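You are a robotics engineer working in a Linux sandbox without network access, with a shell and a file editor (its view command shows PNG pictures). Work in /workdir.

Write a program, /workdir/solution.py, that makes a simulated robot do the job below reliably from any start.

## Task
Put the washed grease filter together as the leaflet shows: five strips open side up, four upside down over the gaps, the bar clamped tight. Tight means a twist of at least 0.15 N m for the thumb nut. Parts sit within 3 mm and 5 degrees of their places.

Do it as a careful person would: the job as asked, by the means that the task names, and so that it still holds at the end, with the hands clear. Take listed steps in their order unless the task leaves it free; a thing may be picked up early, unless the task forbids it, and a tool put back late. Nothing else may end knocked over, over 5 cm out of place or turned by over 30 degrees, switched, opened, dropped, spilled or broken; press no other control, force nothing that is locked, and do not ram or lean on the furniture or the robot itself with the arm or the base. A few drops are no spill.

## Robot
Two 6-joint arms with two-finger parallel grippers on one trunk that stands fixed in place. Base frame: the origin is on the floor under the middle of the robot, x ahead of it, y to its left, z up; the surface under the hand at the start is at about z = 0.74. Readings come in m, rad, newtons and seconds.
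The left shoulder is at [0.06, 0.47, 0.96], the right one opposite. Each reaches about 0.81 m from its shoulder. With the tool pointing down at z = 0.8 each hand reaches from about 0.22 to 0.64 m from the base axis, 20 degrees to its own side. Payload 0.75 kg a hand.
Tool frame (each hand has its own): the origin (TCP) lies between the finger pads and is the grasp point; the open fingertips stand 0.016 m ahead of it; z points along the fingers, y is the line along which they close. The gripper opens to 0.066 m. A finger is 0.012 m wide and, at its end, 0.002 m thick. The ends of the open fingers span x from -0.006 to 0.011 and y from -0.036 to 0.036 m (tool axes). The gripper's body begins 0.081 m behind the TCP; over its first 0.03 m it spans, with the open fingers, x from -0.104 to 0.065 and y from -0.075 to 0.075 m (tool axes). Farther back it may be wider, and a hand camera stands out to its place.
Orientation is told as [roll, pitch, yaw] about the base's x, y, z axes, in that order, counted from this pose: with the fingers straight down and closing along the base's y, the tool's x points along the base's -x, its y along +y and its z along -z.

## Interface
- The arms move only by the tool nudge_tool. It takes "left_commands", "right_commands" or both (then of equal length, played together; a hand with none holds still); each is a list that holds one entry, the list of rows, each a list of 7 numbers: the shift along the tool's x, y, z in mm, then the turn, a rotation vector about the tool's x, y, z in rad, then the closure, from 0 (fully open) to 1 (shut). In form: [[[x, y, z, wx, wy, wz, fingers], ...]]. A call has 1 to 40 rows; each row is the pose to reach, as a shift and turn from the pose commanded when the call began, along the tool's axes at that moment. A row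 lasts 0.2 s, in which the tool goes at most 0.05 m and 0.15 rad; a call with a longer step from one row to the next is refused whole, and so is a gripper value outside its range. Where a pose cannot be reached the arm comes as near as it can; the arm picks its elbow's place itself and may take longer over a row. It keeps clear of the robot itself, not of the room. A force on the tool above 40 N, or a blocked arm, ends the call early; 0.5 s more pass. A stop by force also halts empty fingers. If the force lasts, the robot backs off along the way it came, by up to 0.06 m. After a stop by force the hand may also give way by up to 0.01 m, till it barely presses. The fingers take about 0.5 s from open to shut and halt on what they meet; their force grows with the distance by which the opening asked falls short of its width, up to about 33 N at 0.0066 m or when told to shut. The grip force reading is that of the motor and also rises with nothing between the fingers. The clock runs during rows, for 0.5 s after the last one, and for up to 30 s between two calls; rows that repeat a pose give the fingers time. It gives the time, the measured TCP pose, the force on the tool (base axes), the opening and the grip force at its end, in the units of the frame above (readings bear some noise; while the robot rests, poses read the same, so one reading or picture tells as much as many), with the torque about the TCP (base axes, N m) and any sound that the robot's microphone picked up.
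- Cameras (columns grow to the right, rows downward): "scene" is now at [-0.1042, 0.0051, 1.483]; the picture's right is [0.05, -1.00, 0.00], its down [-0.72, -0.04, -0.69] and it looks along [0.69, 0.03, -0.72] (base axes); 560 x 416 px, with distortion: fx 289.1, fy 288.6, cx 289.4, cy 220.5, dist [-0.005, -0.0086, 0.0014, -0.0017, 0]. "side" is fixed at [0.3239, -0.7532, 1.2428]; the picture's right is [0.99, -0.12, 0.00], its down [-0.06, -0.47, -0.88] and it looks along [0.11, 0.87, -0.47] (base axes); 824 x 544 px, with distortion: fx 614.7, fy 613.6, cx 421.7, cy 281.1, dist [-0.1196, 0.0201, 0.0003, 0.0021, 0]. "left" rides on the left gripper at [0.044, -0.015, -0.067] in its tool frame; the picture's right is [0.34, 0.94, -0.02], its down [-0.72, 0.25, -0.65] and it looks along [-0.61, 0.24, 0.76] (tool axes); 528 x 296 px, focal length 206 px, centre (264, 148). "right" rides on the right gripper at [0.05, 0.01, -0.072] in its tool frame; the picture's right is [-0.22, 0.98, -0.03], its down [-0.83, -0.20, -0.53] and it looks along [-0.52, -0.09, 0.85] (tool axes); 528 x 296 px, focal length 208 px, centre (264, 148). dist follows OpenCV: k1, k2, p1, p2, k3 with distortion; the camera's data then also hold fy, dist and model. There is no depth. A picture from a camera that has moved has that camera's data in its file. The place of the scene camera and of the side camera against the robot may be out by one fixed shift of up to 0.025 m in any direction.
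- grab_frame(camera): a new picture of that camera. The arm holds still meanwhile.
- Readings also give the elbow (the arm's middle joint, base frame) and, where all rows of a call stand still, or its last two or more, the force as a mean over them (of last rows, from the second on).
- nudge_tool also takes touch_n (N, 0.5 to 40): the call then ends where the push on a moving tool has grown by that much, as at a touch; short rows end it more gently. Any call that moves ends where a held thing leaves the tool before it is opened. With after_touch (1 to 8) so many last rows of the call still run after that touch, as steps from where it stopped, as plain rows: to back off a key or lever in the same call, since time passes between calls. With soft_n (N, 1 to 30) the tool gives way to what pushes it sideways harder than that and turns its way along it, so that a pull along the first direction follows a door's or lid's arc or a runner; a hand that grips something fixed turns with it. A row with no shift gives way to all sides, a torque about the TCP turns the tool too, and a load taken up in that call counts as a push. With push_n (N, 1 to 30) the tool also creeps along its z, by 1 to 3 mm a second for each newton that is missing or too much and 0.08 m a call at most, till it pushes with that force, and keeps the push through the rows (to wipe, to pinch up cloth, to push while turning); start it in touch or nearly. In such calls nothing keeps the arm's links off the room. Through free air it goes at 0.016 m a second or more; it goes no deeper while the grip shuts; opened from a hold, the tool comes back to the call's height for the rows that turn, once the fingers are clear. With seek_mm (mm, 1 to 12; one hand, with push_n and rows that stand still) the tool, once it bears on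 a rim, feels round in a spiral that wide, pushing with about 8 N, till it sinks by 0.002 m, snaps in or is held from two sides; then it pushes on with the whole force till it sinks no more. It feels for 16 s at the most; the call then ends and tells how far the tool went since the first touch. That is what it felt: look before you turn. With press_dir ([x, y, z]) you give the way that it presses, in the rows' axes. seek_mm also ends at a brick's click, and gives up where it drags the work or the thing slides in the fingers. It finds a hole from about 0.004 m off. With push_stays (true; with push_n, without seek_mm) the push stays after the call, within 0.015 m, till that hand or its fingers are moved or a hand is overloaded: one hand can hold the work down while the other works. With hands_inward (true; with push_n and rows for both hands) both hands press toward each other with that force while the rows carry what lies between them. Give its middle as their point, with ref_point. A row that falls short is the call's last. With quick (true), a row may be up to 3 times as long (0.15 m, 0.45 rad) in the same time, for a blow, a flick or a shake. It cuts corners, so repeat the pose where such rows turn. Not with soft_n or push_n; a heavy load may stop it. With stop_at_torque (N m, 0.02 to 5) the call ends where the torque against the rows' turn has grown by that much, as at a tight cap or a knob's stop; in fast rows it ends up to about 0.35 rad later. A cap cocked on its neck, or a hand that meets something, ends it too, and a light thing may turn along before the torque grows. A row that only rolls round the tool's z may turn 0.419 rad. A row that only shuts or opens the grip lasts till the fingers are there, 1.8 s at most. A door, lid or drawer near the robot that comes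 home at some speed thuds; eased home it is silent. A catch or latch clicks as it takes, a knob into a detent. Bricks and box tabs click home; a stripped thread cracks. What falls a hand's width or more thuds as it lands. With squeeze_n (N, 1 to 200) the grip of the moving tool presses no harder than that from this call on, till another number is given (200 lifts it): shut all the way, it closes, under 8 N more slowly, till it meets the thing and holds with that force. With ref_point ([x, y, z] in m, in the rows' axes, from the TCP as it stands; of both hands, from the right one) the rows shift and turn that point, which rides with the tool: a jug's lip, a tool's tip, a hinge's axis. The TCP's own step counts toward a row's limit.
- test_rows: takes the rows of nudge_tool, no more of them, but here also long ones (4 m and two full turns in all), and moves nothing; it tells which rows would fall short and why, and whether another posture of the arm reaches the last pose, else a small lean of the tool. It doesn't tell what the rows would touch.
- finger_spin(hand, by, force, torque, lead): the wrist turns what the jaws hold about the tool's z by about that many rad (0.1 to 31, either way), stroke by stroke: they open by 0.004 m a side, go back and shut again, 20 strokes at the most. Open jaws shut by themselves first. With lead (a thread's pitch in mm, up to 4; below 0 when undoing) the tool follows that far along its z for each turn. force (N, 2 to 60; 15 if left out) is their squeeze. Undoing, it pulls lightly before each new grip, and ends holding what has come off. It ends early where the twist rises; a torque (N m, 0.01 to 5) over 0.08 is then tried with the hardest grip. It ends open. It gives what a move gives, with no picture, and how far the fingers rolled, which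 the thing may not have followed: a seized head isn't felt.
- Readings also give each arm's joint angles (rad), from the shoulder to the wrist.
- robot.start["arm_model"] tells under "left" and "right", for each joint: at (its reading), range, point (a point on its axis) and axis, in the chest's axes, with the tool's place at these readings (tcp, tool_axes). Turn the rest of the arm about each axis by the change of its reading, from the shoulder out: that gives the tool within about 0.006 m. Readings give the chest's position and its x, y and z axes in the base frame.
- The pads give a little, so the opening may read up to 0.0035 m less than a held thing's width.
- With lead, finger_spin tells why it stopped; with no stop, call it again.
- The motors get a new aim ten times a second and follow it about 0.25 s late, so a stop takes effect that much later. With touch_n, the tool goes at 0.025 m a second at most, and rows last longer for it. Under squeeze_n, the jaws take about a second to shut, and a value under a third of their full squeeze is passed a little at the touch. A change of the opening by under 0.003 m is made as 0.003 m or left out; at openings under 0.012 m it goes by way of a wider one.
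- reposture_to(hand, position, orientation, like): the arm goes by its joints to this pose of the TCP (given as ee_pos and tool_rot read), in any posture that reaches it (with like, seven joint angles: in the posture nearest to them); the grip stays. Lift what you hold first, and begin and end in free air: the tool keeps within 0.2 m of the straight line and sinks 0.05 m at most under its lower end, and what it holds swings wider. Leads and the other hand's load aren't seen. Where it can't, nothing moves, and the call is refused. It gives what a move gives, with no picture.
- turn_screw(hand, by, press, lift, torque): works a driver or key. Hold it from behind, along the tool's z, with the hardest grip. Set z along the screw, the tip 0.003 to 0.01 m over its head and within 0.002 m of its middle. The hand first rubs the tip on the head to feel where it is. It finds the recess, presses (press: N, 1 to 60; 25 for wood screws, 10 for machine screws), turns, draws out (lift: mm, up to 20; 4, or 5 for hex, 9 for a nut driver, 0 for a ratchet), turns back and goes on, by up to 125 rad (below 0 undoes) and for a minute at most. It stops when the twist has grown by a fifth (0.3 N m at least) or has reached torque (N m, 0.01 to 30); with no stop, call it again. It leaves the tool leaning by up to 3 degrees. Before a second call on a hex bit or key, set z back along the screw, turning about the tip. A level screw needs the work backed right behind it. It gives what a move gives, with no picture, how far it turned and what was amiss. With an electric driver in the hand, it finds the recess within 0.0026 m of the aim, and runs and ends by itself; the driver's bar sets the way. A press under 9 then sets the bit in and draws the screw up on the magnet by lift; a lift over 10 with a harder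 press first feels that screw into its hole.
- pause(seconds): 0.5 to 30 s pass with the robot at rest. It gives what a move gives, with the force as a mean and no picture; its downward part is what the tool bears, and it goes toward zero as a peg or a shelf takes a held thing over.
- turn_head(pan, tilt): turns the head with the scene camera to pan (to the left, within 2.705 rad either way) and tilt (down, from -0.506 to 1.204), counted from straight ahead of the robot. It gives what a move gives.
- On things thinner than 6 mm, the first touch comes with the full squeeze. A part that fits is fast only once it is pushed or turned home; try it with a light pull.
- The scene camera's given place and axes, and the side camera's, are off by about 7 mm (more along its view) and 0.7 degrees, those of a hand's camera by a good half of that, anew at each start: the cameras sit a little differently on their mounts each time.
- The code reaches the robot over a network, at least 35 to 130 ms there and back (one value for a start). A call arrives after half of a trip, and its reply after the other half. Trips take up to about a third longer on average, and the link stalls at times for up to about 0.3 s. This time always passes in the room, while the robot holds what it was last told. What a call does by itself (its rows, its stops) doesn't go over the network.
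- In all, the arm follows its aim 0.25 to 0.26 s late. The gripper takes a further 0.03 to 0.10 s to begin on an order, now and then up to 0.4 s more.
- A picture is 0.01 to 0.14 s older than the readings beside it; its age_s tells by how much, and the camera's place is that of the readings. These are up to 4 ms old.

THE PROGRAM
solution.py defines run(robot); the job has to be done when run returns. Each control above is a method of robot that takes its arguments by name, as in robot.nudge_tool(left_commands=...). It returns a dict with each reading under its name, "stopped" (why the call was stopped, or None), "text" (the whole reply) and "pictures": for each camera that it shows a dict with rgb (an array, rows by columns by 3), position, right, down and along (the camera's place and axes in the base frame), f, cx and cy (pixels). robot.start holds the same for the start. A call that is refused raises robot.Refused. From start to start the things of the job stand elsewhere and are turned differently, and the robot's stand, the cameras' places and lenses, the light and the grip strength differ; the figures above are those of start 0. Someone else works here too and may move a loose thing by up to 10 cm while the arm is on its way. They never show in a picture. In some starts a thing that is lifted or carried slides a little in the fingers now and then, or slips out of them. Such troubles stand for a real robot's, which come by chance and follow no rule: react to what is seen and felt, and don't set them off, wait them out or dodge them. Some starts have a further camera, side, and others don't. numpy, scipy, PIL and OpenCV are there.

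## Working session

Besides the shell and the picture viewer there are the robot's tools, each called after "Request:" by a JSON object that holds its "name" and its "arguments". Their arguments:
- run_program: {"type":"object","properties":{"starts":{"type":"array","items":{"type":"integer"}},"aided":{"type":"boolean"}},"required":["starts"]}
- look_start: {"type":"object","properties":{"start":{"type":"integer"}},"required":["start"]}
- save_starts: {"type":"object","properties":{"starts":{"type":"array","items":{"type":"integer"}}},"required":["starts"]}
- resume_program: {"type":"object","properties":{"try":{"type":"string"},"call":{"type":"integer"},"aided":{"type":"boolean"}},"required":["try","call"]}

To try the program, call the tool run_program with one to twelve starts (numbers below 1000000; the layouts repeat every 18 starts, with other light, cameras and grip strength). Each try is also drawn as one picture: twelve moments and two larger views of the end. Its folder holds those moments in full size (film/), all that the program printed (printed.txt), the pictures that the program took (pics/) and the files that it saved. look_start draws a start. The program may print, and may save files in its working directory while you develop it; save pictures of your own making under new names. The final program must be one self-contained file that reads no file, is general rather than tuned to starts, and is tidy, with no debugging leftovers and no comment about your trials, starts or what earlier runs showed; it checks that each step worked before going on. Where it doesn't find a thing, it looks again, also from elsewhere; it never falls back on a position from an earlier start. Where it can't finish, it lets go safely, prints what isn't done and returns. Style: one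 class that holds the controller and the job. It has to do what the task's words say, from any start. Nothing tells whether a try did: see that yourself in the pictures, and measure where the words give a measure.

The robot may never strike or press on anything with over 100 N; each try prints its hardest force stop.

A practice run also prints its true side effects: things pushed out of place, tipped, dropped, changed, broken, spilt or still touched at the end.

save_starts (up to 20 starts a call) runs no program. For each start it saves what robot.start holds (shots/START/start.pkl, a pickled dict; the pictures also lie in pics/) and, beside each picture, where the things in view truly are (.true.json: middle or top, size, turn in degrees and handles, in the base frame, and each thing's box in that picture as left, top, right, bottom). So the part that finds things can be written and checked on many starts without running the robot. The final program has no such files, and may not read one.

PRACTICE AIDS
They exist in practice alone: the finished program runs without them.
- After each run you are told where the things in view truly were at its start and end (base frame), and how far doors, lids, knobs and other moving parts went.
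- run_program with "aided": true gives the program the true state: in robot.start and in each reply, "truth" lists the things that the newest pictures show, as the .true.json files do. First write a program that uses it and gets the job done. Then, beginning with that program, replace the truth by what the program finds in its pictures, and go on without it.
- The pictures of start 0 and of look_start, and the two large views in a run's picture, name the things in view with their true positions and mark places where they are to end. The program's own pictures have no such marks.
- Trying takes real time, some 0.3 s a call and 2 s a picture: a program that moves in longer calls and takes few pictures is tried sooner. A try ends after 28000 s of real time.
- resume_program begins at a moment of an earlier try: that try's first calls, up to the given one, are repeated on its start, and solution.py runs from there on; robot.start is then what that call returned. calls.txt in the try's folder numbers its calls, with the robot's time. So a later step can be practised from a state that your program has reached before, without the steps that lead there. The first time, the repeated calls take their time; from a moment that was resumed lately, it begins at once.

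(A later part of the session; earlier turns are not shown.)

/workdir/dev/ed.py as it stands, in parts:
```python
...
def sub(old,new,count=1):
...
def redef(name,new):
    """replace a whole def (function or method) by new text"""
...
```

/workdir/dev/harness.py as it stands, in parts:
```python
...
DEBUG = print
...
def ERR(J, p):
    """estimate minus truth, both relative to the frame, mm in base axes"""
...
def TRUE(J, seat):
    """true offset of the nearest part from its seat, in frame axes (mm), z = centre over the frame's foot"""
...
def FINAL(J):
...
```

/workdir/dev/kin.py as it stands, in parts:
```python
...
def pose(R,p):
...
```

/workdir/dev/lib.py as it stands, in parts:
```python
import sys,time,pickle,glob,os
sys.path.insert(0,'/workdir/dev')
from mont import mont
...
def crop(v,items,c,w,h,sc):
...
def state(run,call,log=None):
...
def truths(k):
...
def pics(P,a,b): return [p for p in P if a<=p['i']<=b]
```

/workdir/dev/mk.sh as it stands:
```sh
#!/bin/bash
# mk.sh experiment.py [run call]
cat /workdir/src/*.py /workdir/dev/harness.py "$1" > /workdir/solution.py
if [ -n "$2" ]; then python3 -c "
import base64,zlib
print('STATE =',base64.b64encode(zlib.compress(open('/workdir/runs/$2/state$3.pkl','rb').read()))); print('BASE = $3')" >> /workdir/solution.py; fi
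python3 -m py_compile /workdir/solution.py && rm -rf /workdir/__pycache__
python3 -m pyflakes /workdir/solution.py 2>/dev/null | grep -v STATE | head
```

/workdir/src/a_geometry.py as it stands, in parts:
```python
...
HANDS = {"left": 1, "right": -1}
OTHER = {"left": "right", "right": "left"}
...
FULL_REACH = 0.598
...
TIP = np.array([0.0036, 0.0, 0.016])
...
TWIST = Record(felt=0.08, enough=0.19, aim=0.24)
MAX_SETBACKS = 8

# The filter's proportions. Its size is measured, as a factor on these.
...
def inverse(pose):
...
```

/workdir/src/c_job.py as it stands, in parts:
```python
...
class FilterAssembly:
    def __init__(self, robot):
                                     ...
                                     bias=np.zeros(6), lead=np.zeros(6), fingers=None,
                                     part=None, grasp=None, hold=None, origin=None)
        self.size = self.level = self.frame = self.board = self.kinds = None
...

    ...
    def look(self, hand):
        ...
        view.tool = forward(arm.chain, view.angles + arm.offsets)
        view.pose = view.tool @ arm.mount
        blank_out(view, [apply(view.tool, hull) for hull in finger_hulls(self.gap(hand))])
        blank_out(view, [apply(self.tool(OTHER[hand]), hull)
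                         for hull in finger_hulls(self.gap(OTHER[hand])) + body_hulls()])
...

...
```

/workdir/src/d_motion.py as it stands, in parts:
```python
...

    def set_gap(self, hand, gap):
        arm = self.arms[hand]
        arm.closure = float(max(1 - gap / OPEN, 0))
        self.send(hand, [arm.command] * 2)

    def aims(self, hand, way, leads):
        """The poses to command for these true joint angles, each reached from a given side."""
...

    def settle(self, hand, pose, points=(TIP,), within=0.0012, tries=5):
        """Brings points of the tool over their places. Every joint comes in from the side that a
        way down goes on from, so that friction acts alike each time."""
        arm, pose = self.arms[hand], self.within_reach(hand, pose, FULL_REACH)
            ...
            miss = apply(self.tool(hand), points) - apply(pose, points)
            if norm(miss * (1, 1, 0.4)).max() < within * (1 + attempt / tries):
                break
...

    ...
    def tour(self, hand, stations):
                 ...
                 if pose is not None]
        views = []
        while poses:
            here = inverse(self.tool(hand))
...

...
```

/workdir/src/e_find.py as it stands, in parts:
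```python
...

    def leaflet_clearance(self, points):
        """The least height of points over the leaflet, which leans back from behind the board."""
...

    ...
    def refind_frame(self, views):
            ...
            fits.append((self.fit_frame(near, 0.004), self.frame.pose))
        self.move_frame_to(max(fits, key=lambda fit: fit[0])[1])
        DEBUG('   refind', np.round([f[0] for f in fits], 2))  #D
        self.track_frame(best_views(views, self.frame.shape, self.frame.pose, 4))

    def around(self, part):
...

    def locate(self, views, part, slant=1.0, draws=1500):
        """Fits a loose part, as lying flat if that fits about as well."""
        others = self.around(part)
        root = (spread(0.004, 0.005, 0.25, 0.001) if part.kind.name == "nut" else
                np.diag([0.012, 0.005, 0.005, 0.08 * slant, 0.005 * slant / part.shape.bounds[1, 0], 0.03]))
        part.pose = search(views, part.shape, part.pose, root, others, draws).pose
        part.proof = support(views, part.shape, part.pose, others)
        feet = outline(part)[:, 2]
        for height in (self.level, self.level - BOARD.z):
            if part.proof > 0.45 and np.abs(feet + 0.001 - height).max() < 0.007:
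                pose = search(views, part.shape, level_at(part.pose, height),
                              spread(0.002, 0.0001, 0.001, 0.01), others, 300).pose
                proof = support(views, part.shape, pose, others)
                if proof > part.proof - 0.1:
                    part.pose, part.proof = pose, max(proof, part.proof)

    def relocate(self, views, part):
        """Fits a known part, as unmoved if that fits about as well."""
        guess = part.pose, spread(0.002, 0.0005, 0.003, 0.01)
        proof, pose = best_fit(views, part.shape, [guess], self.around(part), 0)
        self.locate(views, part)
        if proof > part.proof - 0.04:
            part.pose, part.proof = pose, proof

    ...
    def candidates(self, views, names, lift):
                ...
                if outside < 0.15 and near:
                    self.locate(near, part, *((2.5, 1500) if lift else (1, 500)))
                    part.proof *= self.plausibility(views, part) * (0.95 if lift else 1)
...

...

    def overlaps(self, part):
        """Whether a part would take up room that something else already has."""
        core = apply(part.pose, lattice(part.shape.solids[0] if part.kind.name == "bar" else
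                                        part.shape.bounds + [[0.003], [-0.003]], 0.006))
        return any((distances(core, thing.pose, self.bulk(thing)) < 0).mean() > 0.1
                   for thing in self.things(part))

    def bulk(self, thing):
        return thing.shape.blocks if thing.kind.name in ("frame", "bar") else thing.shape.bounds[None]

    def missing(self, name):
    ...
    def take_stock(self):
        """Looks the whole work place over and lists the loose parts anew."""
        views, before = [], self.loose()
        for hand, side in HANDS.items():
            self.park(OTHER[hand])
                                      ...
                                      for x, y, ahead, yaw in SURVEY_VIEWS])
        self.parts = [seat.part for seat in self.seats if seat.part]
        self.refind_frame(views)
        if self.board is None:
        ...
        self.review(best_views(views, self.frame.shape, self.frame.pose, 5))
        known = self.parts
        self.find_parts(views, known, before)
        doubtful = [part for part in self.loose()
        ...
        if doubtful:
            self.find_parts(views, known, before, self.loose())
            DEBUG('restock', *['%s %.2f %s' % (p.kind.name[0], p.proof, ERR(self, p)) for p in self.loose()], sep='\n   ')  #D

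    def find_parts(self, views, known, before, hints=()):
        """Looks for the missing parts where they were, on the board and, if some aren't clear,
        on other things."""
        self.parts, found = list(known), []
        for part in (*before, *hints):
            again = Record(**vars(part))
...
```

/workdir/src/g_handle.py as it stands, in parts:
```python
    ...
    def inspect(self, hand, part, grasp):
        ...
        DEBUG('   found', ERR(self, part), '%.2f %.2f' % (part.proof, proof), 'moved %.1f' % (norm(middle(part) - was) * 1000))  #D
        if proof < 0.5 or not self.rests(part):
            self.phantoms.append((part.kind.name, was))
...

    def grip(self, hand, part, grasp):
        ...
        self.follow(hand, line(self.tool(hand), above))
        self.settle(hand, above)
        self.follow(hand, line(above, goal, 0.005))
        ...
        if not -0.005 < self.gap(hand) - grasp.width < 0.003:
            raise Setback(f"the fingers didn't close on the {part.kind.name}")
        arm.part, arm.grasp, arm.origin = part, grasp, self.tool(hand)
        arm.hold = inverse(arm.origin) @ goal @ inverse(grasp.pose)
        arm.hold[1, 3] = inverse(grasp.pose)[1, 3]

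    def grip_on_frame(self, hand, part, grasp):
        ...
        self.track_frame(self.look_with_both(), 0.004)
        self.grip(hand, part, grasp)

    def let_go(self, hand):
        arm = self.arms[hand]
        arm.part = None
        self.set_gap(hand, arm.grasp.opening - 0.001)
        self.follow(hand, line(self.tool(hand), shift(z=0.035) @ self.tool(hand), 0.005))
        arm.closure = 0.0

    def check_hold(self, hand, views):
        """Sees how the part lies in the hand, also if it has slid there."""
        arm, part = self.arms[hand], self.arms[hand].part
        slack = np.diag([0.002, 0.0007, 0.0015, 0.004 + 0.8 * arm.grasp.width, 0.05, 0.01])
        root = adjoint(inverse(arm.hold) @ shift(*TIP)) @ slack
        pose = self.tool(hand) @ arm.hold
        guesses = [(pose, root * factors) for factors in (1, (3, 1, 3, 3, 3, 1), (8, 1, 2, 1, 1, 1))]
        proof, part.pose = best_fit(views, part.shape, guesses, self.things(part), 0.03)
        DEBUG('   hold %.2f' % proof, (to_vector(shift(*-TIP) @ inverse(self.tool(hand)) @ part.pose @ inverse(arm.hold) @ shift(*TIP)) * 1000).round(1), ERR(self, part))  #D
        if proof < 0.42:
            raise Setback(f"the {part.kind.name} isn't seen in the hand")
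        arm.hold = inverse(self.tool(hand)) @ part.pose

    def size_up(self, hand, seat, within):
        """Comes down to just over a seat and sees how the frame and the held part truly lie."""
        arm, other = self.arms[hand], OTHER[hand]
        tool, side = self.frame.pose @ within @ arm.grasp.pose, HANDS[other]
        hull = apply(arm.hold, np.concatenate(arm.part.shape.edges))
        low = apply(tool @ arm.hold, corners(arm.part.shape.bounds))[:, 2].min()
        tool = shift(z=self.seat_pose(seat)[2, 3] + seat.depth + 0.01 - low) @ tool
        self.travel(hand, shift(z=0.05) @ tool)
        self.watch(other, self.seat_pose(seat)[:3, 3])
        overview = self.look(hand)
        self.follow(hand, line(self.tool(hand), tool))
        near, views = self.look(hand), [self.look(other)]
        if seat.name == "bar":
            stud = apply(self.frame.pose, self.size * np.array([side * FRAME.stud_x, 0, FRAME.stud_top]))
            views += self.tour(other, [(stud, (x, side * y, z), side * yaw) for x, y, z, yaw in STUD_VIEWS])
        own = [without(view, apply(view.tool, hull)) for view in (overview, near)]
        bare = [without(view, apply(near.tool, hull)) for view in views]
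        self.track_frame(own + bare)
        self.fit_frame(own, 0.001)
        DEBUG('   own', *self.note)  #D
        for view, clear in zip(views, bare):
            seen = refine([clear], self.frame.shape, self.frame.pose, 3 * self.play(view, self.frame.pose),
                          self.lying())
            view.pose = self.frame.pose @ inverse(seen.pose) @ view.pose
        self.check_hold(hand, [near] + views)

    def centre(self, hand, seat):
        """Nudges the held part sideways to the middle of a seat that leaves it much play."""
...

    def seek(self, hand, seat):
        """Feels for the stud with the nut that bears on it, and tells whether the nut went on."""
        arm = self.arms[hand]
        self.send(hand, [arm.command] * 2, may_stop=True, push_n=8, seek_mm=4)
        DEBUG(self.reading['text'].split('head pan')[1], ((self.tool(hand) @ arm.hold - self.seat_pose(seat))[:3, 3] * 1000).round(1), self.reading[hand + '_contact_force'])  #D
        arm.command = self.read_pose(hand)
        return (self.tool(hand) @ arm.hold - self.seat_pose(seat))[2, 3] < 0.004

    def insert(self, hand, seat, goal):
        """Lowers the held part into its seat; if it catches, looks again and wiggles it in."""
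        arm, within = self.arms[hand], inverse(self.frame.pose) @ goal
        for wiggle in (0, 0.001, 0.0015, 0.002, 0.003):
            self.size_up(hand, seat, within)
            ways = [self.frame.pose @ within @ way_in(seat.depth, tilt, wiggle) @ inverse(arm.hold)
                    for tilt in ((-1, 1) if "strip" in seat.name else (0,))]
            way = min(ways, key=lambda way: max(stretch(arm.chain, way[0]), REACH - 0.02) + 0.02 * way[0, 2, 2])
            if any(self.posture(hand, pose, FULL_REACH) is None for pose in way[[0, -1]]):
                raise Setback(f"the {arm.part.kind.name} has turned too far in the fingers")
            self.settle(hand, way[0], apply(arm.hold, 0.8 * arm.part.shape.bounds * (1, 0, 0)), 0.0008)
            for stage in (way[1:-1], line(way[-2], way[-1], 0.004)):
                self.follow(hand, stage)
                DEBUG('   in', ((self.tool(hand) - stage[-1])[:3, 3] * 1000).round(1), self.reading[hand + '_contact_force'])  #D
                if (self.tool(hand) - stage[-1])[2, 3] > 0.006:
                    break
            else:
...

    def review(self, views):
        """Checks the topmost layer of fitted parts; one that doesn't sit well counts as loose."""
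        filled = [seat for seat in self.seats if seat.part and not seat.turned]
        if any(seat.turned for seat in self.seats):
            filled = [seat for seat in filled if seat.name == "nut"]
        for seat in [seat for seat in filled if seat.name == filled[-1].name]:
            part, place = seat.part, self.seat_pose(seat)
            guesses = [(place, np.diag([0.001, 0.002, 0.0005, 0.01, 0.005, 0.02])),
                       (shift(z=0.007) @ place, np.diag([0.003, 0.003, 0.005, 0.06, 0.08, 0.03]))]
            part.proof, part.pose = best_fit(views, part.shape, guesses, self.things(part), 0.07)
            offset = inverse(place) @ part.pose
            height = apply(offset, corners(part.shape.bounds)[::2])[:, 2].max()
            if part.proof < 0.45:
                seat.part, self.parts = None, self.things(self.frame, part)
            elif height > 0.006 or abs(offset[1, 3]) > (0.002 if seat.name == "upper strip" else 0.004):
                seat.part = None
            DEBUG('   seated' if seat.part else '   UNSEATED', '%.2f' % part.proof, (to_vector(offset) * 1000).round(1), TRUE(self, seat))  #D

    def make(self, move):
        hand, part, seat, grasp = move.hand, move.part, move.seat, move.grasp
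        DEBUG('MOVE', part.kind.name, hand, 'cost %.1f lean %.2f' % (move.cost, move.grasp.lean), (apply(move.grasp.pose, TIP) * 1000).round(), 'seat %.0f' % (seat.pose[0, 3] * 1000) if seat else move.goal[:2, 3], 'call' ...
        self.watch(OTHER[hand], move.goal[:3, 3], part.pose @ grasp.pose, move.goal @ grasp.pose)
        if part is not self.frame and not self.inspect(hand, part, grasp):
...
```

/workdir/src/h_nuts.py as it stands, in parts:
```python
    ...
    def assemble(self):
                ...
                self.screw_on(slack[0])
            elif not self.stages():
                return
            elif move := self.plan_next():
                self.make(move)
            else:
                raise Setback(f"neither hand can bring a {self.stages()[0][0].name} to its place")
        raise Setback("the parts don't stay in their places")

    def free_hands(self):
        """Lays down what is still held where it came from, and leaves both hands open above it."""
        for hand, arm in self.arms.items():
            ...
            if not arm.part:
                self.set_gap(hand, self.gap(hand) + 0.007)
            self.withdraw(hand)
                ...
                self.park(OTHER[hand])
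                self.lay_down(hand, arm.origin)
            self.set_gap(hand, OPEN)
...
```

```bash
cd /workdir; export OMP_NUM_THREADS=1; rm -rf /tmp/src_bak3; cp -r src /tmp/src_bak3; cat dev/ed.py; cat > /tmp/p1.py <<'E'
import sys; sys.path.insert(0,'dev')
from ed import *
redef('way_in','''def way_in(depth, tilt, slip, wiggle):
    """A part's poses on its way into a seat, in the seat's axes. A strip is tilted one way or the
    other: it dips one end in and slips that up to the wall, so that the other end goes clear."""
    marks = np.cumsum([0, 3, 13 if wiggle else 3, 3, 2])
    courses = ((-slip - 0.002, -slip - 0.002, slip, slip, 0),
               (0.01, 0, -0.001, -0.01, -0.01) if tilt else (0.005, 0, -0.003, -0.007, -0.008),
               (0.07, 0.07, 0.07, 0.05, 0.05), wiggle * np.array([0, 0.4, 1, 0, 0]))
    way = []
    for k in range(marks[-1] + 1):
        x, z, pitch, radius = (np.interp(k, marks, course) for course in courses)
        way.append(shift(tilt * x if tilt else radius * np.cos(k), radius * np.sin(k), depth + z)
                   @ turn(y=tilt * pitch))
    return np.array(way + [shift(z=-0.002)])
''')
sub('''MAX_SETBACKS = 8
''','''# The tries at putting a part in: how far it slips lengthwise, and how wide it is wiggled.
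INSERTIONS = ((0.0027, 0.0), (0.0037, 0.001), (0.0017, 0.0015), (0.0047, 0.002), (0.0027, 0.003))
MAX_SETBACKS = 16
''')
sub('''    def settle(self, hand, pose, points=(TIP,), within=0.0012, tries=5):
        """Brings points of the tool over their places. Every joint comes in from the side that a
        way down goes on from, so that friction acts alike each time."""''','''    def settle(self, hand, pose, within, points=(TIP,), tries=5):
        """Brings points of the tool to their places, within so much along the fingers' gap, across
        it and up. Every joint comes in from the side that a way down goes on from, so that
        friction acts alike each time."""''')
sub('''            if norm(miss * (1, 1, 0.4)).max() < within * (1 + attempt / tries):''','''            if norm(miss @ level_at(pose, 0)[:3, :3] / within).max() < 1 + attempt / tries:''')
sub('self.settle(hand, above)','self.settle(hand, above, (0.0012, 0.0012, 0.003))')
redef('centre','''    def centre(self, hand, tool):
        """Centres a part in a seat that leaves it play, and lets it go. The fingers go to their
        place open and shut there: holding on, the arm would strain and spring aside afterwards."""
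        arm = self.arms[hand]
        arm.part = None
        self.set_gap(hand, arm.grasp.opening)
        self.settle(hand, shift(z=0.002) @ tool, (0.004, 0.0005, 0.004))
        self.set_gap(hand, 0)
        self.let_go(hand)
''')
redef('insert','''    def insert(self, hand, seat, within):
        """Lowers the held part into its seat; if it catches, looks again and wiggles it in."""
        arm = self.arms[hand]
        for attempt, (slip, wiggle) in enumerate(INSERTIONS):
            self.size_up(hand, seat, within)
            goal = self.frame.pose @ within
            ways = [goal @ way_in(seat.depth, tilt, slip, wiggle) @ inverse(arm.hold)
                    for tilt in ((-1, 1) if "strip" in seat.name else (0,))]
            ways = [way for way in ways
                    if all(self.posture(hand, way[k], FULL_REACH) is not None for k in (0, -1))]
            if not ways:
                raise Setback(f"the {seat.name} has turned too far in the fingers")
            ways.sort(key=lambda way: max(stretch(arm.chain, way[0]), 0.56) + 0.02 * way[0, 2, 2])
            if self.lower(hand, ways[attempt // 2 % len(ways)], 0.0038 + wiggle):
                if seat.name == "upper strip":
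                    return self.centre(hand, goal @ inverse(arm.hold))
                return self.let_go(hand)
            if seat.name == "nut" and self.seek(hand, seat):
                return None
        raise Setback(f"the {seat.name} won't go into its place")
''')
redef('seek','''    def seek(self, hand, seat):
        """Feels for the stud with the nut that bears on it. Lets go if it went on, and tells so."""
        arm = self.arms[hand]
        self.send(hand, [arm.command] * 2, may_stop=True, push_n=8, seek_mm=4)
        DEBUG(self.reading['text'].split('head pan')[1], ((self.tool(hand) @ arm.hold - self.seat_pose(seat))[:3, 3] * 1000).round(1), self.reading[hand + '_contact_force'])  #D
        arm.command = self.read_pose(hand)
        if (self.tool(hand) @ arm.hold - self.seat_pose(seat))[2, 3] < 0.004:
            arm.part = None
            self.set_gap(hand, arm.grasp.opening, may_stop=True)
        self.withdraw(hand)
        return arm.part is None

    def lower(self, hand, way, lag):
        """Takes the held part along a way into its seat, and tells whether it went all the way."""
        arm = self.arms[hand]
        ends = apply(arm.hold, 0.8 * arm.part.shape.bounds * (1, 0, 0))
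        self.settle(hand, way[0], (0.0008, 0.0008, 0.002), ends)
        for stage, limit in ((way[1:-1], lag), (line(way[-2], way[-1], 0.004), 0.006)):
            self.follow(hand, stage)
            DEBUG('   in', ((self.tool(hand) - stage[-1])[:3, 3] * 1000).round(1), self.reading[hand + '_contact_force'])  #D
            if (self.tool(hand) - stage[-1])[2, 3] > min(limit, 0.006):
                return False
        return True
''')
sub('''    def set_gap(self, hand, gap):''','''    def set_gap(self, hand, gap, may_stop=False):''')
sub('''        self.send(hand, [arm.command] * 2)

    def aims''','''        self.send(hand, [arm.command] * 2, may_stop)

    def aims''')
sub('self.set_gap(hand, self.gap(hand) + 0.007)','self.set_gap(hand, self.gap(hand) + 0.007, may_stop=True)')
sub('''        view.pose = view.tool @ arm.mount
''','''        view.pose = view.tool @ arm.mount
        view.tools = {hand: view.tool, OTHER[hand]: self.tool(OTHER[hand])}
''')
redef('check_hold','''    def check_hold(self, hand, views):
        """Sees how the part lies in the hand, also if it has slid there."""
        arm, part, tool = self.arms[hand], self.arms[hand].part, self.tool(hand)
        for view in views:
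            view.pose = tool @ inverse(view.tools[hand]) @ view.pose
        slack = np.diag([0.0012, 0.0007, 0.0015, 0.004 + 0.8 * arm.grasp.width, 0.05, 0.01])
        root = adjoint(inverse(arm.hold) @ shift(*TIP)) @ slack
        guesses = [(tool @ arm.hold, root * factors)
                   for factors in (1, (5, 1, 3, 3, 3, 1), (13, 1, 2, 1, 1, 1))]
        DUMP(self, hand, views)  #D
        proof, part.pose = best_fit(views, part.shape, guesses, self.things(part), 0.04)
        DEBUG('   hold %.2f' % proof, (to_vector(shift(*-TIP) @ inverse(self.tool(hand)) @ part.pose @ inverse(arm.hold) @ shift(*TIP)) * 1000).round(1), ERR(self, part))  #D
        if proof < 0.42:
            raise Setback(f"the {part.kind.name} isn't seen in the hand")
        arm.hold = inverse(tool) @ part.pose
''')
redef('size_up','''    def size_up(self, hand, seat, within):
        """Comes down to just over a seat and sees how the frame and the held part truly lie. The
        other hand looks while the part is high, so that its ends stand out from the frame."""
        arm, other, place = self.arms[hand], OTHER[hand], self.seat_pose(seat)[:3, 3]
        tool, side = self.frame.pose @ within @ arm.grasp.pose, HANDS[other]
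        hull = apply(arm.hold, np.concatenate(arm.part.shape.edges))
        low = apply(tool @ arm.hold, corners(arm.part.shape.bounds))[:, 2].min()
        tool = shift(z=place[2] + seat.depth + 0.01 - low) @ tool
        self.travel(hand, shift(z=0.05) @ tool)
        self.watch(other, place)
        own, views = [self.look(hand)], [self.look(other)]
        self.follow(hand, line(self.tool(hand), tool))
        own.append(self.look(hand))
        if seat.name == "bar":
            stud = apply(self.frame.pose, self.size * np.r_[side * FRAME.stud_x, 0, FRAME.stud_top])
            views += self.tour(other, [(stud, (x, side * y, z), side * yaw)
                                       for x, y, z, yaw in STUD_VIEWS])
        bare = [without(view, apply(view.tools[hand], hull)) for view in own + views]
        self.track_frame(bare)
        self.fit_frame(bare[:2], 0.001)
        DEBUG('   own', *self.note)  #D
        for view, clear in zip(views, bare[2:]):
            root = 3 * self.play(view, self.frame.pose)
            seen = refine([clear], self.frame.shape, self.frame.pose, root, self.lying())
            view.pose = self.frame.pose @ inverse(seen.pose) @ view.pose
        self.check_hold(hand, own[1:] + views)
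''')
redef('review','''    def review(self, views):
        """Checks the fitted parts that are on top or just under the bar; one that doesn't sit well
        counts as loose, and so does what lies on it."""
        filled = [seat for seat in self.seats if seat.part]
        top = filled[-1].name if filled else None
        for seat in filled:
            if seat.turned or seat.name not in (("upper strip", top) if top == "bar" else (top,)):
                continue
            part, place = seat.part, self.seat_pose(seat)
            guesses = [(place, np.diag([0.001, 0.002, 0.0005, 0.01, 0.005, 0.02])),
                       (shift(z=0.007) @ place, np.diag([0.003, 0.003, 0.005, 0.06, 0.08, 0.03]))]
            part.proof, part.pose = best_fit(views, part.shape, guesses, self.things(part), 0.07)
            play = 0.004 if seat.name != "upper strip" else 0.0027 if top == "bar" else 0.0016
            offset = inverse(place) @ part.pose
            if part.proof < 0.45:
                seat.part, self.parts = None, self.things(self.frame, part)
            elif abs(offset[1, 3]) > play or not self.lies_in(part, seat):
                seat.part = None
            elif self.stages() and self.stages()[0][0].pose[2, 3] < seat.pose[2, 3]:
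                seat.part = None
            DEBUG('   seated' if seat.part else '   UNSEATED', '%.2f' % part.proof, (to_vector(offset) * 1000).round(1), TRUE(self, seat))  #D
''')
sub('''    def leaflet_clearance(self, points):''','''    def lies_in(self, part, seat):
        """Whether a part is down in a seat of its kind, if maybe off its middle."""
        offset = inverse(self.seat_pose(seat)) @ part.pose
        height = apply(offset, corners(part.shape.bounds)[::2])[:, 2].max()
        return part.kind.name == seat.name and norm(offset[:2, 3]) < 0.006 and height < 0.006

    def leaflet_clearance(self, points):''')
sub('''            self.grip(hand, part, grasp)
            self.travel(hand, shift(z=0.055) @ move.goal @ grasp.pose)
            self.check_hold(hand, self.look_with_both())
            tool = move.goal @ inverse(self.arms[hand].hold)
            self.lay_down(hand, move.goal @ grasp.pose if self.posture(hand, tool, FULL_REACH) is None else tool)
            part.pose, part.relays = move.goal, part.relays + 1
        else:
            self.grip(hand, part, grasp)
            self.insert(hand, seat, move.goal)
            seat.part, part.pose = part, self.seat_pose(seat)
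            views = self.look_over(hand, move.goal[:3, 3])
            self.track_frame(views)
            self.review(views)
''','''            self.relay(move)
        else:
            self.fit(move)
''')
sub('''    def make(self, move):''','''    def relay(self, move):
        """Takes a part to another spot on the board."""
        hand, part, arm = move.hand, move.part, self.arms[move.hand]
        self.grip(hand, part, move.grasp)
        arm.refuge = move.goal @ move.grasp.pose
        self.travel(hand, shift(z=0.055) @ arm.refuge)
        self.check_hold(hand, self.look_with_both())
        tool = move.goal @ inverse(arm.hold)
        self.lay_down(hand, arm.refuge if self.posture(hand, tool, FULL_REACH) is None else tool)
        part.pose, part.relays = move.goal, part.relays + 1

    def fit(self, move):
        """Puts a part into its seat, or centres one that is there, and sees how it sits."""
        hand, part, seat = move.hand, move.part, move.seat
        within = inverse(self.frame.pose) @ move.goal
        if self.lies_in(part, seat):
            self.track_frame([self.look(hand)])
            self.grip(hand, part, move.grasp)
            goal = max((self.seat_pose(seat) @ turning for turning in part.kind.turns),
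                       key=lambda goal: goal[:3, 0] @ part.pose[:3, 0])
            self.centre(hand, goal @ move.grasp.pose)
        else:
            self.grip(hand, part, move.grasp)
            self.insert(hand, seat, within)
        seat.part, part.pose = part, self.seat_pose(seat)
        views = self.look_over(hand, move.goal[:3, 3])
        self.track_frame(views)
        self.review(views)

    def make(self, move):''')
sub('''        arm.part, arm.grasp, arm.origin = part, grasp, self.tool(hand)
        arm.hold = inverse(arm.origin) @''','''        arm.part, arm.grasp, arm.refuge = part, grasp, self.tool(hand)
        arm.hold = inverse(self.tool(hand)) @''')
sub('hold=None, origin=None','hold=None, refuge=None')
sub('self.lay_down(hand, arm.origin)','self.lay_down(hand, arm.refuge)')
sub('"""Lays down what is still held where it came from, and leaves both hands open above it."""','"""Lays down what is still held where there is room for it, and opens both hands."""')
sub('if proof < 0.5 or not self.rests(part):','if proof < 0.5 or not self.rests(part) or self.overlaps(part):')
redef('overlaps','''    def overlaps(self, part):
        """Whether a part would take up room that the ground or something else already has.
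        An open and a closed strip can hook into each other."""
        core = apply(part.pose, lattice(part.shape.solids[0] if part.kind.name == "bar" else
                                        part.shape.bounds + [[0.003], [-0.003]], 0.006))
        return (self.height_over_ground(core) < -0.002).mean() > 0.1 or any(
            (distances(core, thing.pose, self.bulk(thing)) < 0).mean()
            > (0.3 if {thing.kind.name, part.kind.name} == {"lower strip", "upper strip"} else 0.1)
            for thing in self.things(part))
''')
sub('''        self.move_frame_to(max(fits, key=lambda fit: fit[0])[1])
''','''        proof, pose = max(fits, key=lambda fit: fit[0])
        self.move_frame_to(pose)
''')
sub('''        self.track_frame(best_views(views, self.frame.shape, self.frame.pose, 4))
''','''        if proof < 0.33:
            raise Setback("the frame is lost from sight")
''')
sub('''        views, before = [], self.loose()
''','''        views = []
''')
sub('''        self.parts = [seat.part for seat in self.seats if seat.part]
        self.refind_frame(views)''','''        self.refind_frame(views)''')
sub('''        known = self.parts
        self.find_parts(views, known, before)''','''        before = self.loose()
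        self.find_parts(views, before)''')
sub('self.find_parts(views, known, before, self.loose())','self.find_parts(views, before, self.loose())')
sub('def find_parts(self, views, known, before, hints=()):','def find_parts(self, views, before, hints=()):')
sub('''        self.parts, found = list(known), []
''','''        known = [seat.part for seat in self.seats if seat.part]
        self.parts, found = list(known), []
''')
sub('''self.locate(near, part, *((2.5, 1500) if lift else (1, 500)))''','''uneven = lift or abs(outside) < 0.025
                    self.locate(near, part, *((3, 2000) if uneven else (1, 500)))''')
redef('plan_next','''    def plan_tidying(self, seats):
        """A move for the topmost part that lies in the frame or on something, if there is one."""
        strays = [part for part in self.loose() if ground_gap(outline(part), self.frame) < -0.005
                  or outline(part)[:, 2].max() > self.level + 0.012]
        for part in sorted(strays, key=lambda part: -middle(part)[2]):
            part.picks = self.pick_costs(part)
            seat = next((seat for seat in seats if self.lies_in(part, seat)), None)
            move = seat and self.plan_move(part, self.seat_pose(seat), seat)
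            if move := move or self.plan_clearing(part):
                return move
        return None

    def plan_next(self):
        """The next move: a part into its seat if that is easy, else what makes it easier."""
        seats = self.stages()[0]
        if move := self.plan_tidying(seats):
            return move
        parts = self.loose(seats[0].name)
        if not parts:
            raise Setback(f"no loose {seats[0].name} is to be seen")
        for part in parts:
            part.picks = self.pick_costs(part)
        moves = [self.plan_move(part, self.seat_pose(seat), seat)
                 for part in parts for seat in seats]
        if easy := [move for move in moves if move and move.cost < COST.easy]:
            centre = middle(self.frame)
            return min(easy, key=lambda move: move.cost + 6 * norm(middle(move.part) - centre))
        for thing in [self.frame] + self.loose():
            thing.picks = self.pick_costs(thing)
        moves = list(filter(None, moves + [self.plan_relay(part, seats) for part in parts]))
        slide = self.plan_slide(needed=not moves)
        if slide or moves:
            return slide or min(moves, key=lambda move: move.cost)
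        for thing in self.loose():
            gaps = [ground_gap(outline(part), thing) for part in parts if part is not thing]
            if min(gaps, default=1) < 0.02 and (move := self.plan_clearing(thing)):
                return move
        self.phantoms += [(part.kind.name, middle(part)) for part in parts]
        raise Setback(f"neither hand can bring the next {seats[0].name} to its place")
''')
sub('''            elif not self.stages():
                return
            elif move := self.plan_next():
                self.make(move)
            else:
                raise Setback(f"neither hand can bring a {self.stages()[0][0].name} to its place")
''','''            elif self.stages():
                self.make(self.plan_next())
            else:
                return
''')
E
python3 /tmp/p1.py; cat >> dev/harness.py <<'E'
def DUMP(J, hand, views):
    a = J.arms[hand]
    _pk.dump(dict(hand=hand, poses=[v.pose for v in views], at=[v.at for v in views], hold=a.hold, grasp=a.grasp, tool=J.tool(hand), name=a.part.kind.name, frame=J.frame.pose),
             open('hold%d.pkl' % (len(J.robot.log) - 1), 'wb'))
E
python3 - <<'E'
import sys; sys.path.insert(0,'/workdir/dev')
from ed import *
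sub('''        view.pose = view.tool @ arm.mount
''','''        view.pose = view.tool @ arm.mount
        view.at = len(getattr(self.robot, 'log', ())) - 1  #D
''')
E
cat > dev/t8.py <<'E'
from lib import *
L,P,J,r,look=state('022_start16',130)
V=[look(p) for p in pics(P,60,130)]; print(len(V))
for n in (26,len(V)):
    t=time.time(); J.find_parts(V[-len(V):][:n],[])
    print(time.time()-t)
    for p in J.loose(): print(p.kind.name,'%.2f'%p.proof,(middle(p)*1000).round(),'%.0f'%np.degrees(np.arccos(min(1,p.pose[2,2]))))
E
cd dev; python3 t8.py
```

```text
import glob
def sub(old,new,count=1):
    hits=[f for f in glob.glob('/workdir/src/*.py') if old in open(f).read()]
    assert len(hits)==1,(hits,old[:60])
    s=open(hits[0]).read(); assert count==0 or s.count(old)==count,(s.count(old),old[:60])
    open(hits[0],'w').write(s.replace(old,new))
def redef(name,new):
    """replace a whole def (function or method) by new text"""
    import re
    for f in glob.glob('/workdir/src/*.py'):
        s=open(f).read(); m=re.search(r'^( *)def %s\('%name,s,re.M)
        if m:
            lines=s[m.start():].split('\n'); n=1; last=1
            while n<len(lines) and (not lines[n].strip() or len(lines[n])-len(lines[n].lstrip())>len(m.group(1))):
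                n+=1
                if lines[n-1].strip(): last=n
            rest='\n'.join(lines[last:])
            new=new.strip('\n')
            open(f,'w').write(s[:m.start()]+(new+'\n'+rest if new else rest.lstrip('\n'))); return
    raise KeyError(name)
34
64.70217728614807
lower strip 0.83 [425. 313. 762.] 0
lower strip 0.83 [456. 247. 762.] 0
lower strip 0.82 [310. 343. 762.] 0
nut 0.78 [367. 442. 751.] 0
upper strip 0.78 [ 512. -198.  762.] 0
lower strip 0.76 [463. 196. 762.] 0
upper strip 0.73 [ 520. -252.  762.] 0
lower strip 0.67 [308. 342. 778.] 2
upper strip 0.67 [ 526. -326.  762.] 0
bar 0.67 [351.  22. 767.] 0
upper strip 0.66 [ 516. -135.  762.] 0
nut 0.65 [ 357. -305.  762.] 0
48.462788105010986
nut 0.84 [367. 441. 751.] 0
lower strip 0.83 [425. 313. 762.] 0
lower strip 0.83 [456. 247. 762.] 0
lower strip 0.81 [310. 343. 762.] 0
upper strip 0.77 [ 511. -198.  762.] 0
nut 0.76 [ 356. -305.  762.] 0
lower strip 0.76 [463. 196. 762.] 0
upper strip 0.75 [ 525. -326.  762.] 0
upper strip 0.74 [ 520. -253.  762.] 0
upper strip 0.70 [ 516. -137.  762.] 0
bar 0.67 [351.  22. 767.] 0
lower strip 0.60 [480. 457. 750.] 0
```

```bash
cd /workdir; export OMP_NUM_THREADS=1; cat > dev/t8.py <<'E'
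from lib import *
L,P,J,r,look=state('022_start16',130)
V=[look(p) for p in pics(P,60,130)]
k=J.kinds['lower strip']; J.parts=[p for p in J.parts if norm(middle(p)[:2]-(.478,.457))>.03]
ims=[]
for n in (26,34):
  for roll in (-0.4,-0.2,0,0.2,0.4):
    pose=shift(.477,.454,.757)@turn(z=np.radians(16),)@turn(x=roll)@shift(z=-.0075)
    p=Record(kind=k,shape=k.shape,pose=pose); near=best_views(V[:n],k.shape,pose,4)
    J.locate(near,p,1,500)
    print(n,roll,'%.2f %.2f'%(p.proof,right_way_up(V[:n],p)),(middle(p)*1000).round(),to_vector(inverse(level_at(p.pose,0))@p.pose)[3:],J.rests(p),J.overlaps(p))
    if roll==-0.4: ims+=[np.hstack([crop(v,[p],middle(p),330,400,2.5) for v in near])]
cv2.imwrite('/workdir/v/a.png',np.vstack(ims))
x,y,top=k.shape.bounds[1]
plan=plan_view(V[:26],WORK_AREA,J.level+.85*top)
for i,q in enumerate(rectangles(plan,x,y,70)):
    if norm(q[:2,3]-(.477,.454))<.04: print(i,q[:2,3]*1000,heading(q),ground_gap(q[None,:3,3],J.board))
E
cd dev; python3 t8.py
```

```text
26 -0.4 0.71 0.90 [479. 455. 758.] [-0.43  0.    0.  ] True False
26 -0.2 0.71 0.85 [479. 455. 758.] [-0.37  0.01  0.  ] True False
26 0 0.66 1.00 [480. 458. 750.] [ 0. -0.  0.] True False
26 0.2 0.63 1.00 [479. 456. 756.] [ 0.22  0.01 -0.  ] True False
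26 0.4 0.53 1.00 [479. 455. 757.] [ 0.31  0.01 -0.  ] True False
34 -0.4 0.76 0.92 [480. 455. 754.] [-0.42 -0.   -0.  ] True False
34 -0.2 0.74 0.92 [480. 455. 754.] [-0.4 -0.  -0. ] True False
34 0 0.61 0.96 [480. 457. 750.] [-0. -0. -0.] True False
34 0.2 0.60 1.00 [480. 455. 755.] [ 0.23 -0.01  0.  ] True False
34 0.4 0.55 1.00 [480. 455. 757.] [ 0.33 -0.    0.  ] True False
28 [472.66 455.75] 0.254286520568529 0.028954686140319263
```

View /workdir/v/a.png

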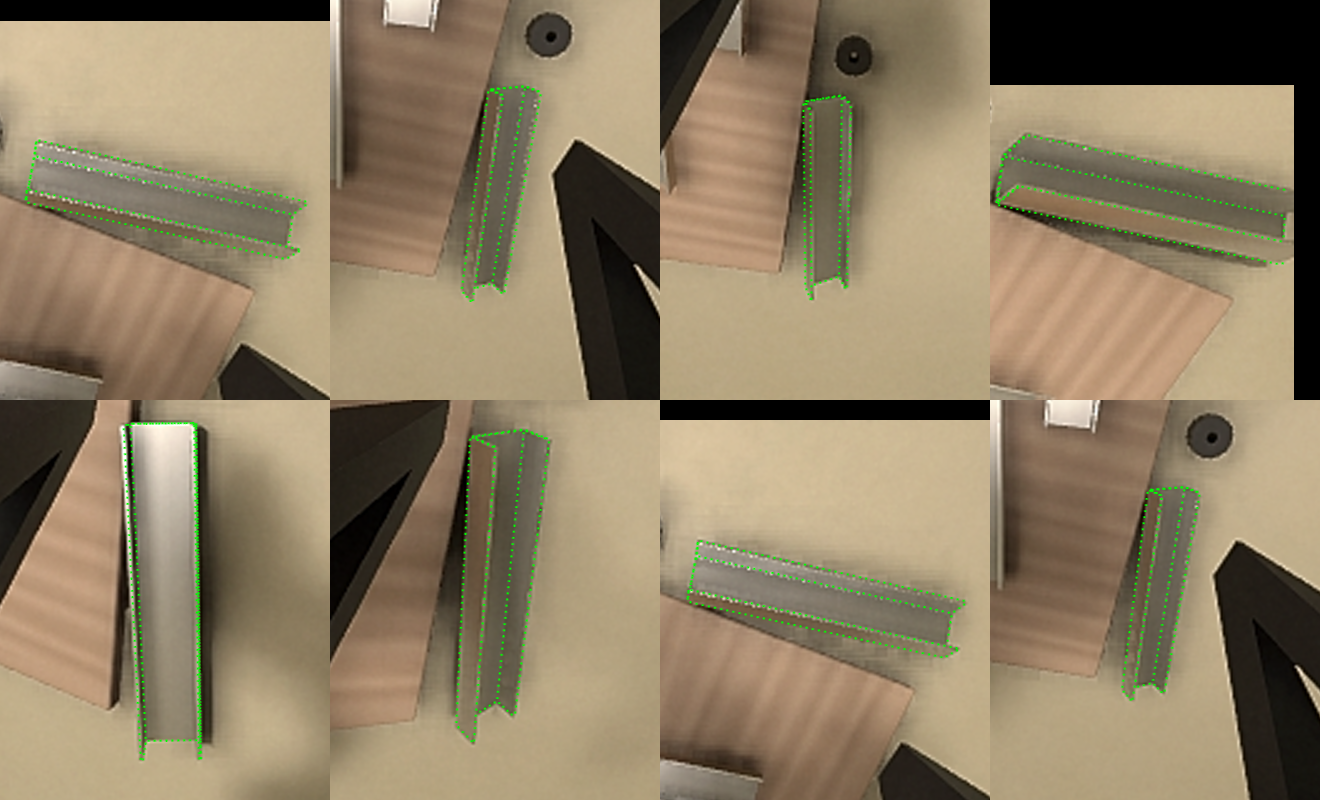

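```bash
cd /workdir; export OMP_NUM_THREADS=1; cat > /tmp/p2.py <<'E'
import sys; sys.path.insert(0,'dev')
from ed import *
sub('''uneven = lift or abs(outside) < 0.025
                    self.locate(near, part, *((3, 2000) if uneven else (1, 500)))''','''self.locate(near, part, *((2.5, 1500) if lift else (1, 500)))''')
redef('locate','''    def locate(self, views, part, slant=1.0, draws=1500):
        """Fits a loose part, as lying flat if that fits about as well. A strip that fits only
        fairly is also tried as rolled over an edge."""
        others, (length, _, top) = self.around(part), part.shape.bounds[1]
        root = (spread(0.004, 0.005, 0.25, 0.001) if part.kind.name == "nut" else
                np.diag([0.012, 0.005, 0.005, 0.08 * slant, 0.005 * slant / length, 0.03]))
        part.pose = search(views, part.shape, part.pose, root, others, draws).pose
        part.proof = support(views, part.shape, part.pose, others)
        if "strip" in part.kind.name and 0.5 < part.proof < 0.75:
            guesses = [(part.pose @ shift(z=top / 2) @ turn(x=roll) @ shift(z=-top / 2), root)
                       for roll in (-0.35, 0.35)]
            proof, pose = best_fit(views, part.shape, guesses, others, 0)
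            if proof > part.proof + 0.04:
                part.pose, part.proof = pose, proof
        feet = outline(part)[:, 2]
        for height in (self.level, self.level - BOARD.z):
            if part.proof > 0.45 and np.abs(feet + 0.001 - height).max() < 0.007:
                pose = search(views, part.shape, level_at(part.pose, height),
                              spread(0.002, 0.0001, 0.001, 0.01), others, 300).pose
                proof = support(views, part.shape, pose, others)
                if proof > part.proof - 0.1:
                    part.pose, part.proof = pose, max(proof, part.proof)
''')
sub('''            raise Setback(f"the fingers didn't close on the {part.kind.name}")''','''            self.phantoms.append((part.kind.name, middle(part)))
            raise Setback(f"the fingers didn't close on the {part.kind.name}")''')
E
python3 /tmp/p2.py
cat > dev/t16.py <<'E'
from lib import *
import re
for run in sys.argv[1:]:
    c=int(re.search(r'MOVE.*call (\d+)',open(f'/workdir/runs/{run}/printed.txt').read())[1])-1
    L,P,J,r,look=state(run,c)
    ps=[p for p in pics(P,0,c) if p['cam']!='scene'][20:]; V=[look(p) for p in ps]
    t=time.time(); J.find_parts(V[:26],[]); J.find_parts(V,[],J.loose())
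    T=[t for t in truths(int(run.split('start')[1])) if t['name'] in('baffle strip','thumb nut','clamp bar')]
    out=[]
    for p in J.loose():
        q=min(T,key=lambda q:norm(middle(p)-q['centre'])); tl=np.degrees(np.arccos(min(1,p.pose[2,2]))); tl=180-tl if 'upper' in p.kind.name else tl
        if abs(tl-q['tilt'])>2 or q['tilt']%180 or norm(middle(p)-q['centre'])>.014: out.append('%s %.2f %s %.0f/%d'%(p.kind.name[0],p.proof,((middle(p)-q['centre'])*1000).round(),tl,q['tilt']))
    print(run,len(V),len(J.loose()),'%.0fs'%(time.time()-t),'min %.2f'%min(p.proof for p in J.loose()),out,flush=True)
E
cd dev; python3 t16.py 022_start16 022_start0 022_start6 & python3 t16.py 022_start15 022_start7 022_start12; wait
```

```text
022_start15 28 12 68s min 0.68 ['l 0.79 [-3.  8. -2.] 5/5']
022_start16 34 12 127s min 0.67 ['l 0.77 [ 3. -4.  3.] 13/0', 'l 0.70 [ 8. -3. -3.] 24/23']
022_start7 27 12 67s min 0.71 []
022_start0 28 12 61s min 0.78 ['l 0.81 [ 1.  1. -1.] 7/7']
022_start12 26 12 70s min 0.68 []
022_start6 30 12 64s min 0.78 ['l 0.78 [-1.  2. -1.] 5/5']
```

```bash
cd /workdir; export OMP_NUM_THREADS=1; cat > /tmp/p3.py <<'E'
import sys; sys.path.insert(0,'dev')
from ed import *
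sub('''        if "strip" in part.kind.name and 0.5 < part.proof < 0.75:''','''        if "strip" in part.kind.name and 0.5 < part.proof < 0.75 and self.near_an_edge(part):''')
sub('''    def locate(self, views, part''','''    def near_an_edge(self, part):
        points = outline(part)
        return (np.abs(ground_gap(points[:, None], self.board)).min() < 0.012
                or any(ground_gap(points, thing) < 0.003 for thing in self.things(part)))

    def locate(self, views, part''')
E
python3 /tmp/p3.py; cd dev; python3 t16.py 022_start16 & python3 t16.py 019_start10; wait; cd ..; cat > dev/e2.py <<'E'
MAX_SETBACKS=8
def main(r):
    J=r.job=FilterAssembly(r); J.run(); FINAL(J); print('\n'*1+' '*2500)
E
dev/mk.sh dev/e2.py; du -sh runs; df -h /workdir | tail -1
```

```text
019_start10 30 12 61s min 0.71 ['l 0.73 [ 8.  0. -0.] 10/11']
022_start16 34 12 106s min 0.67 ['l 0.70 [ 8. -3. -3.] 24/23']
4.9G	runs
/dev/vda        252G  7.0G   75G   9% /
```

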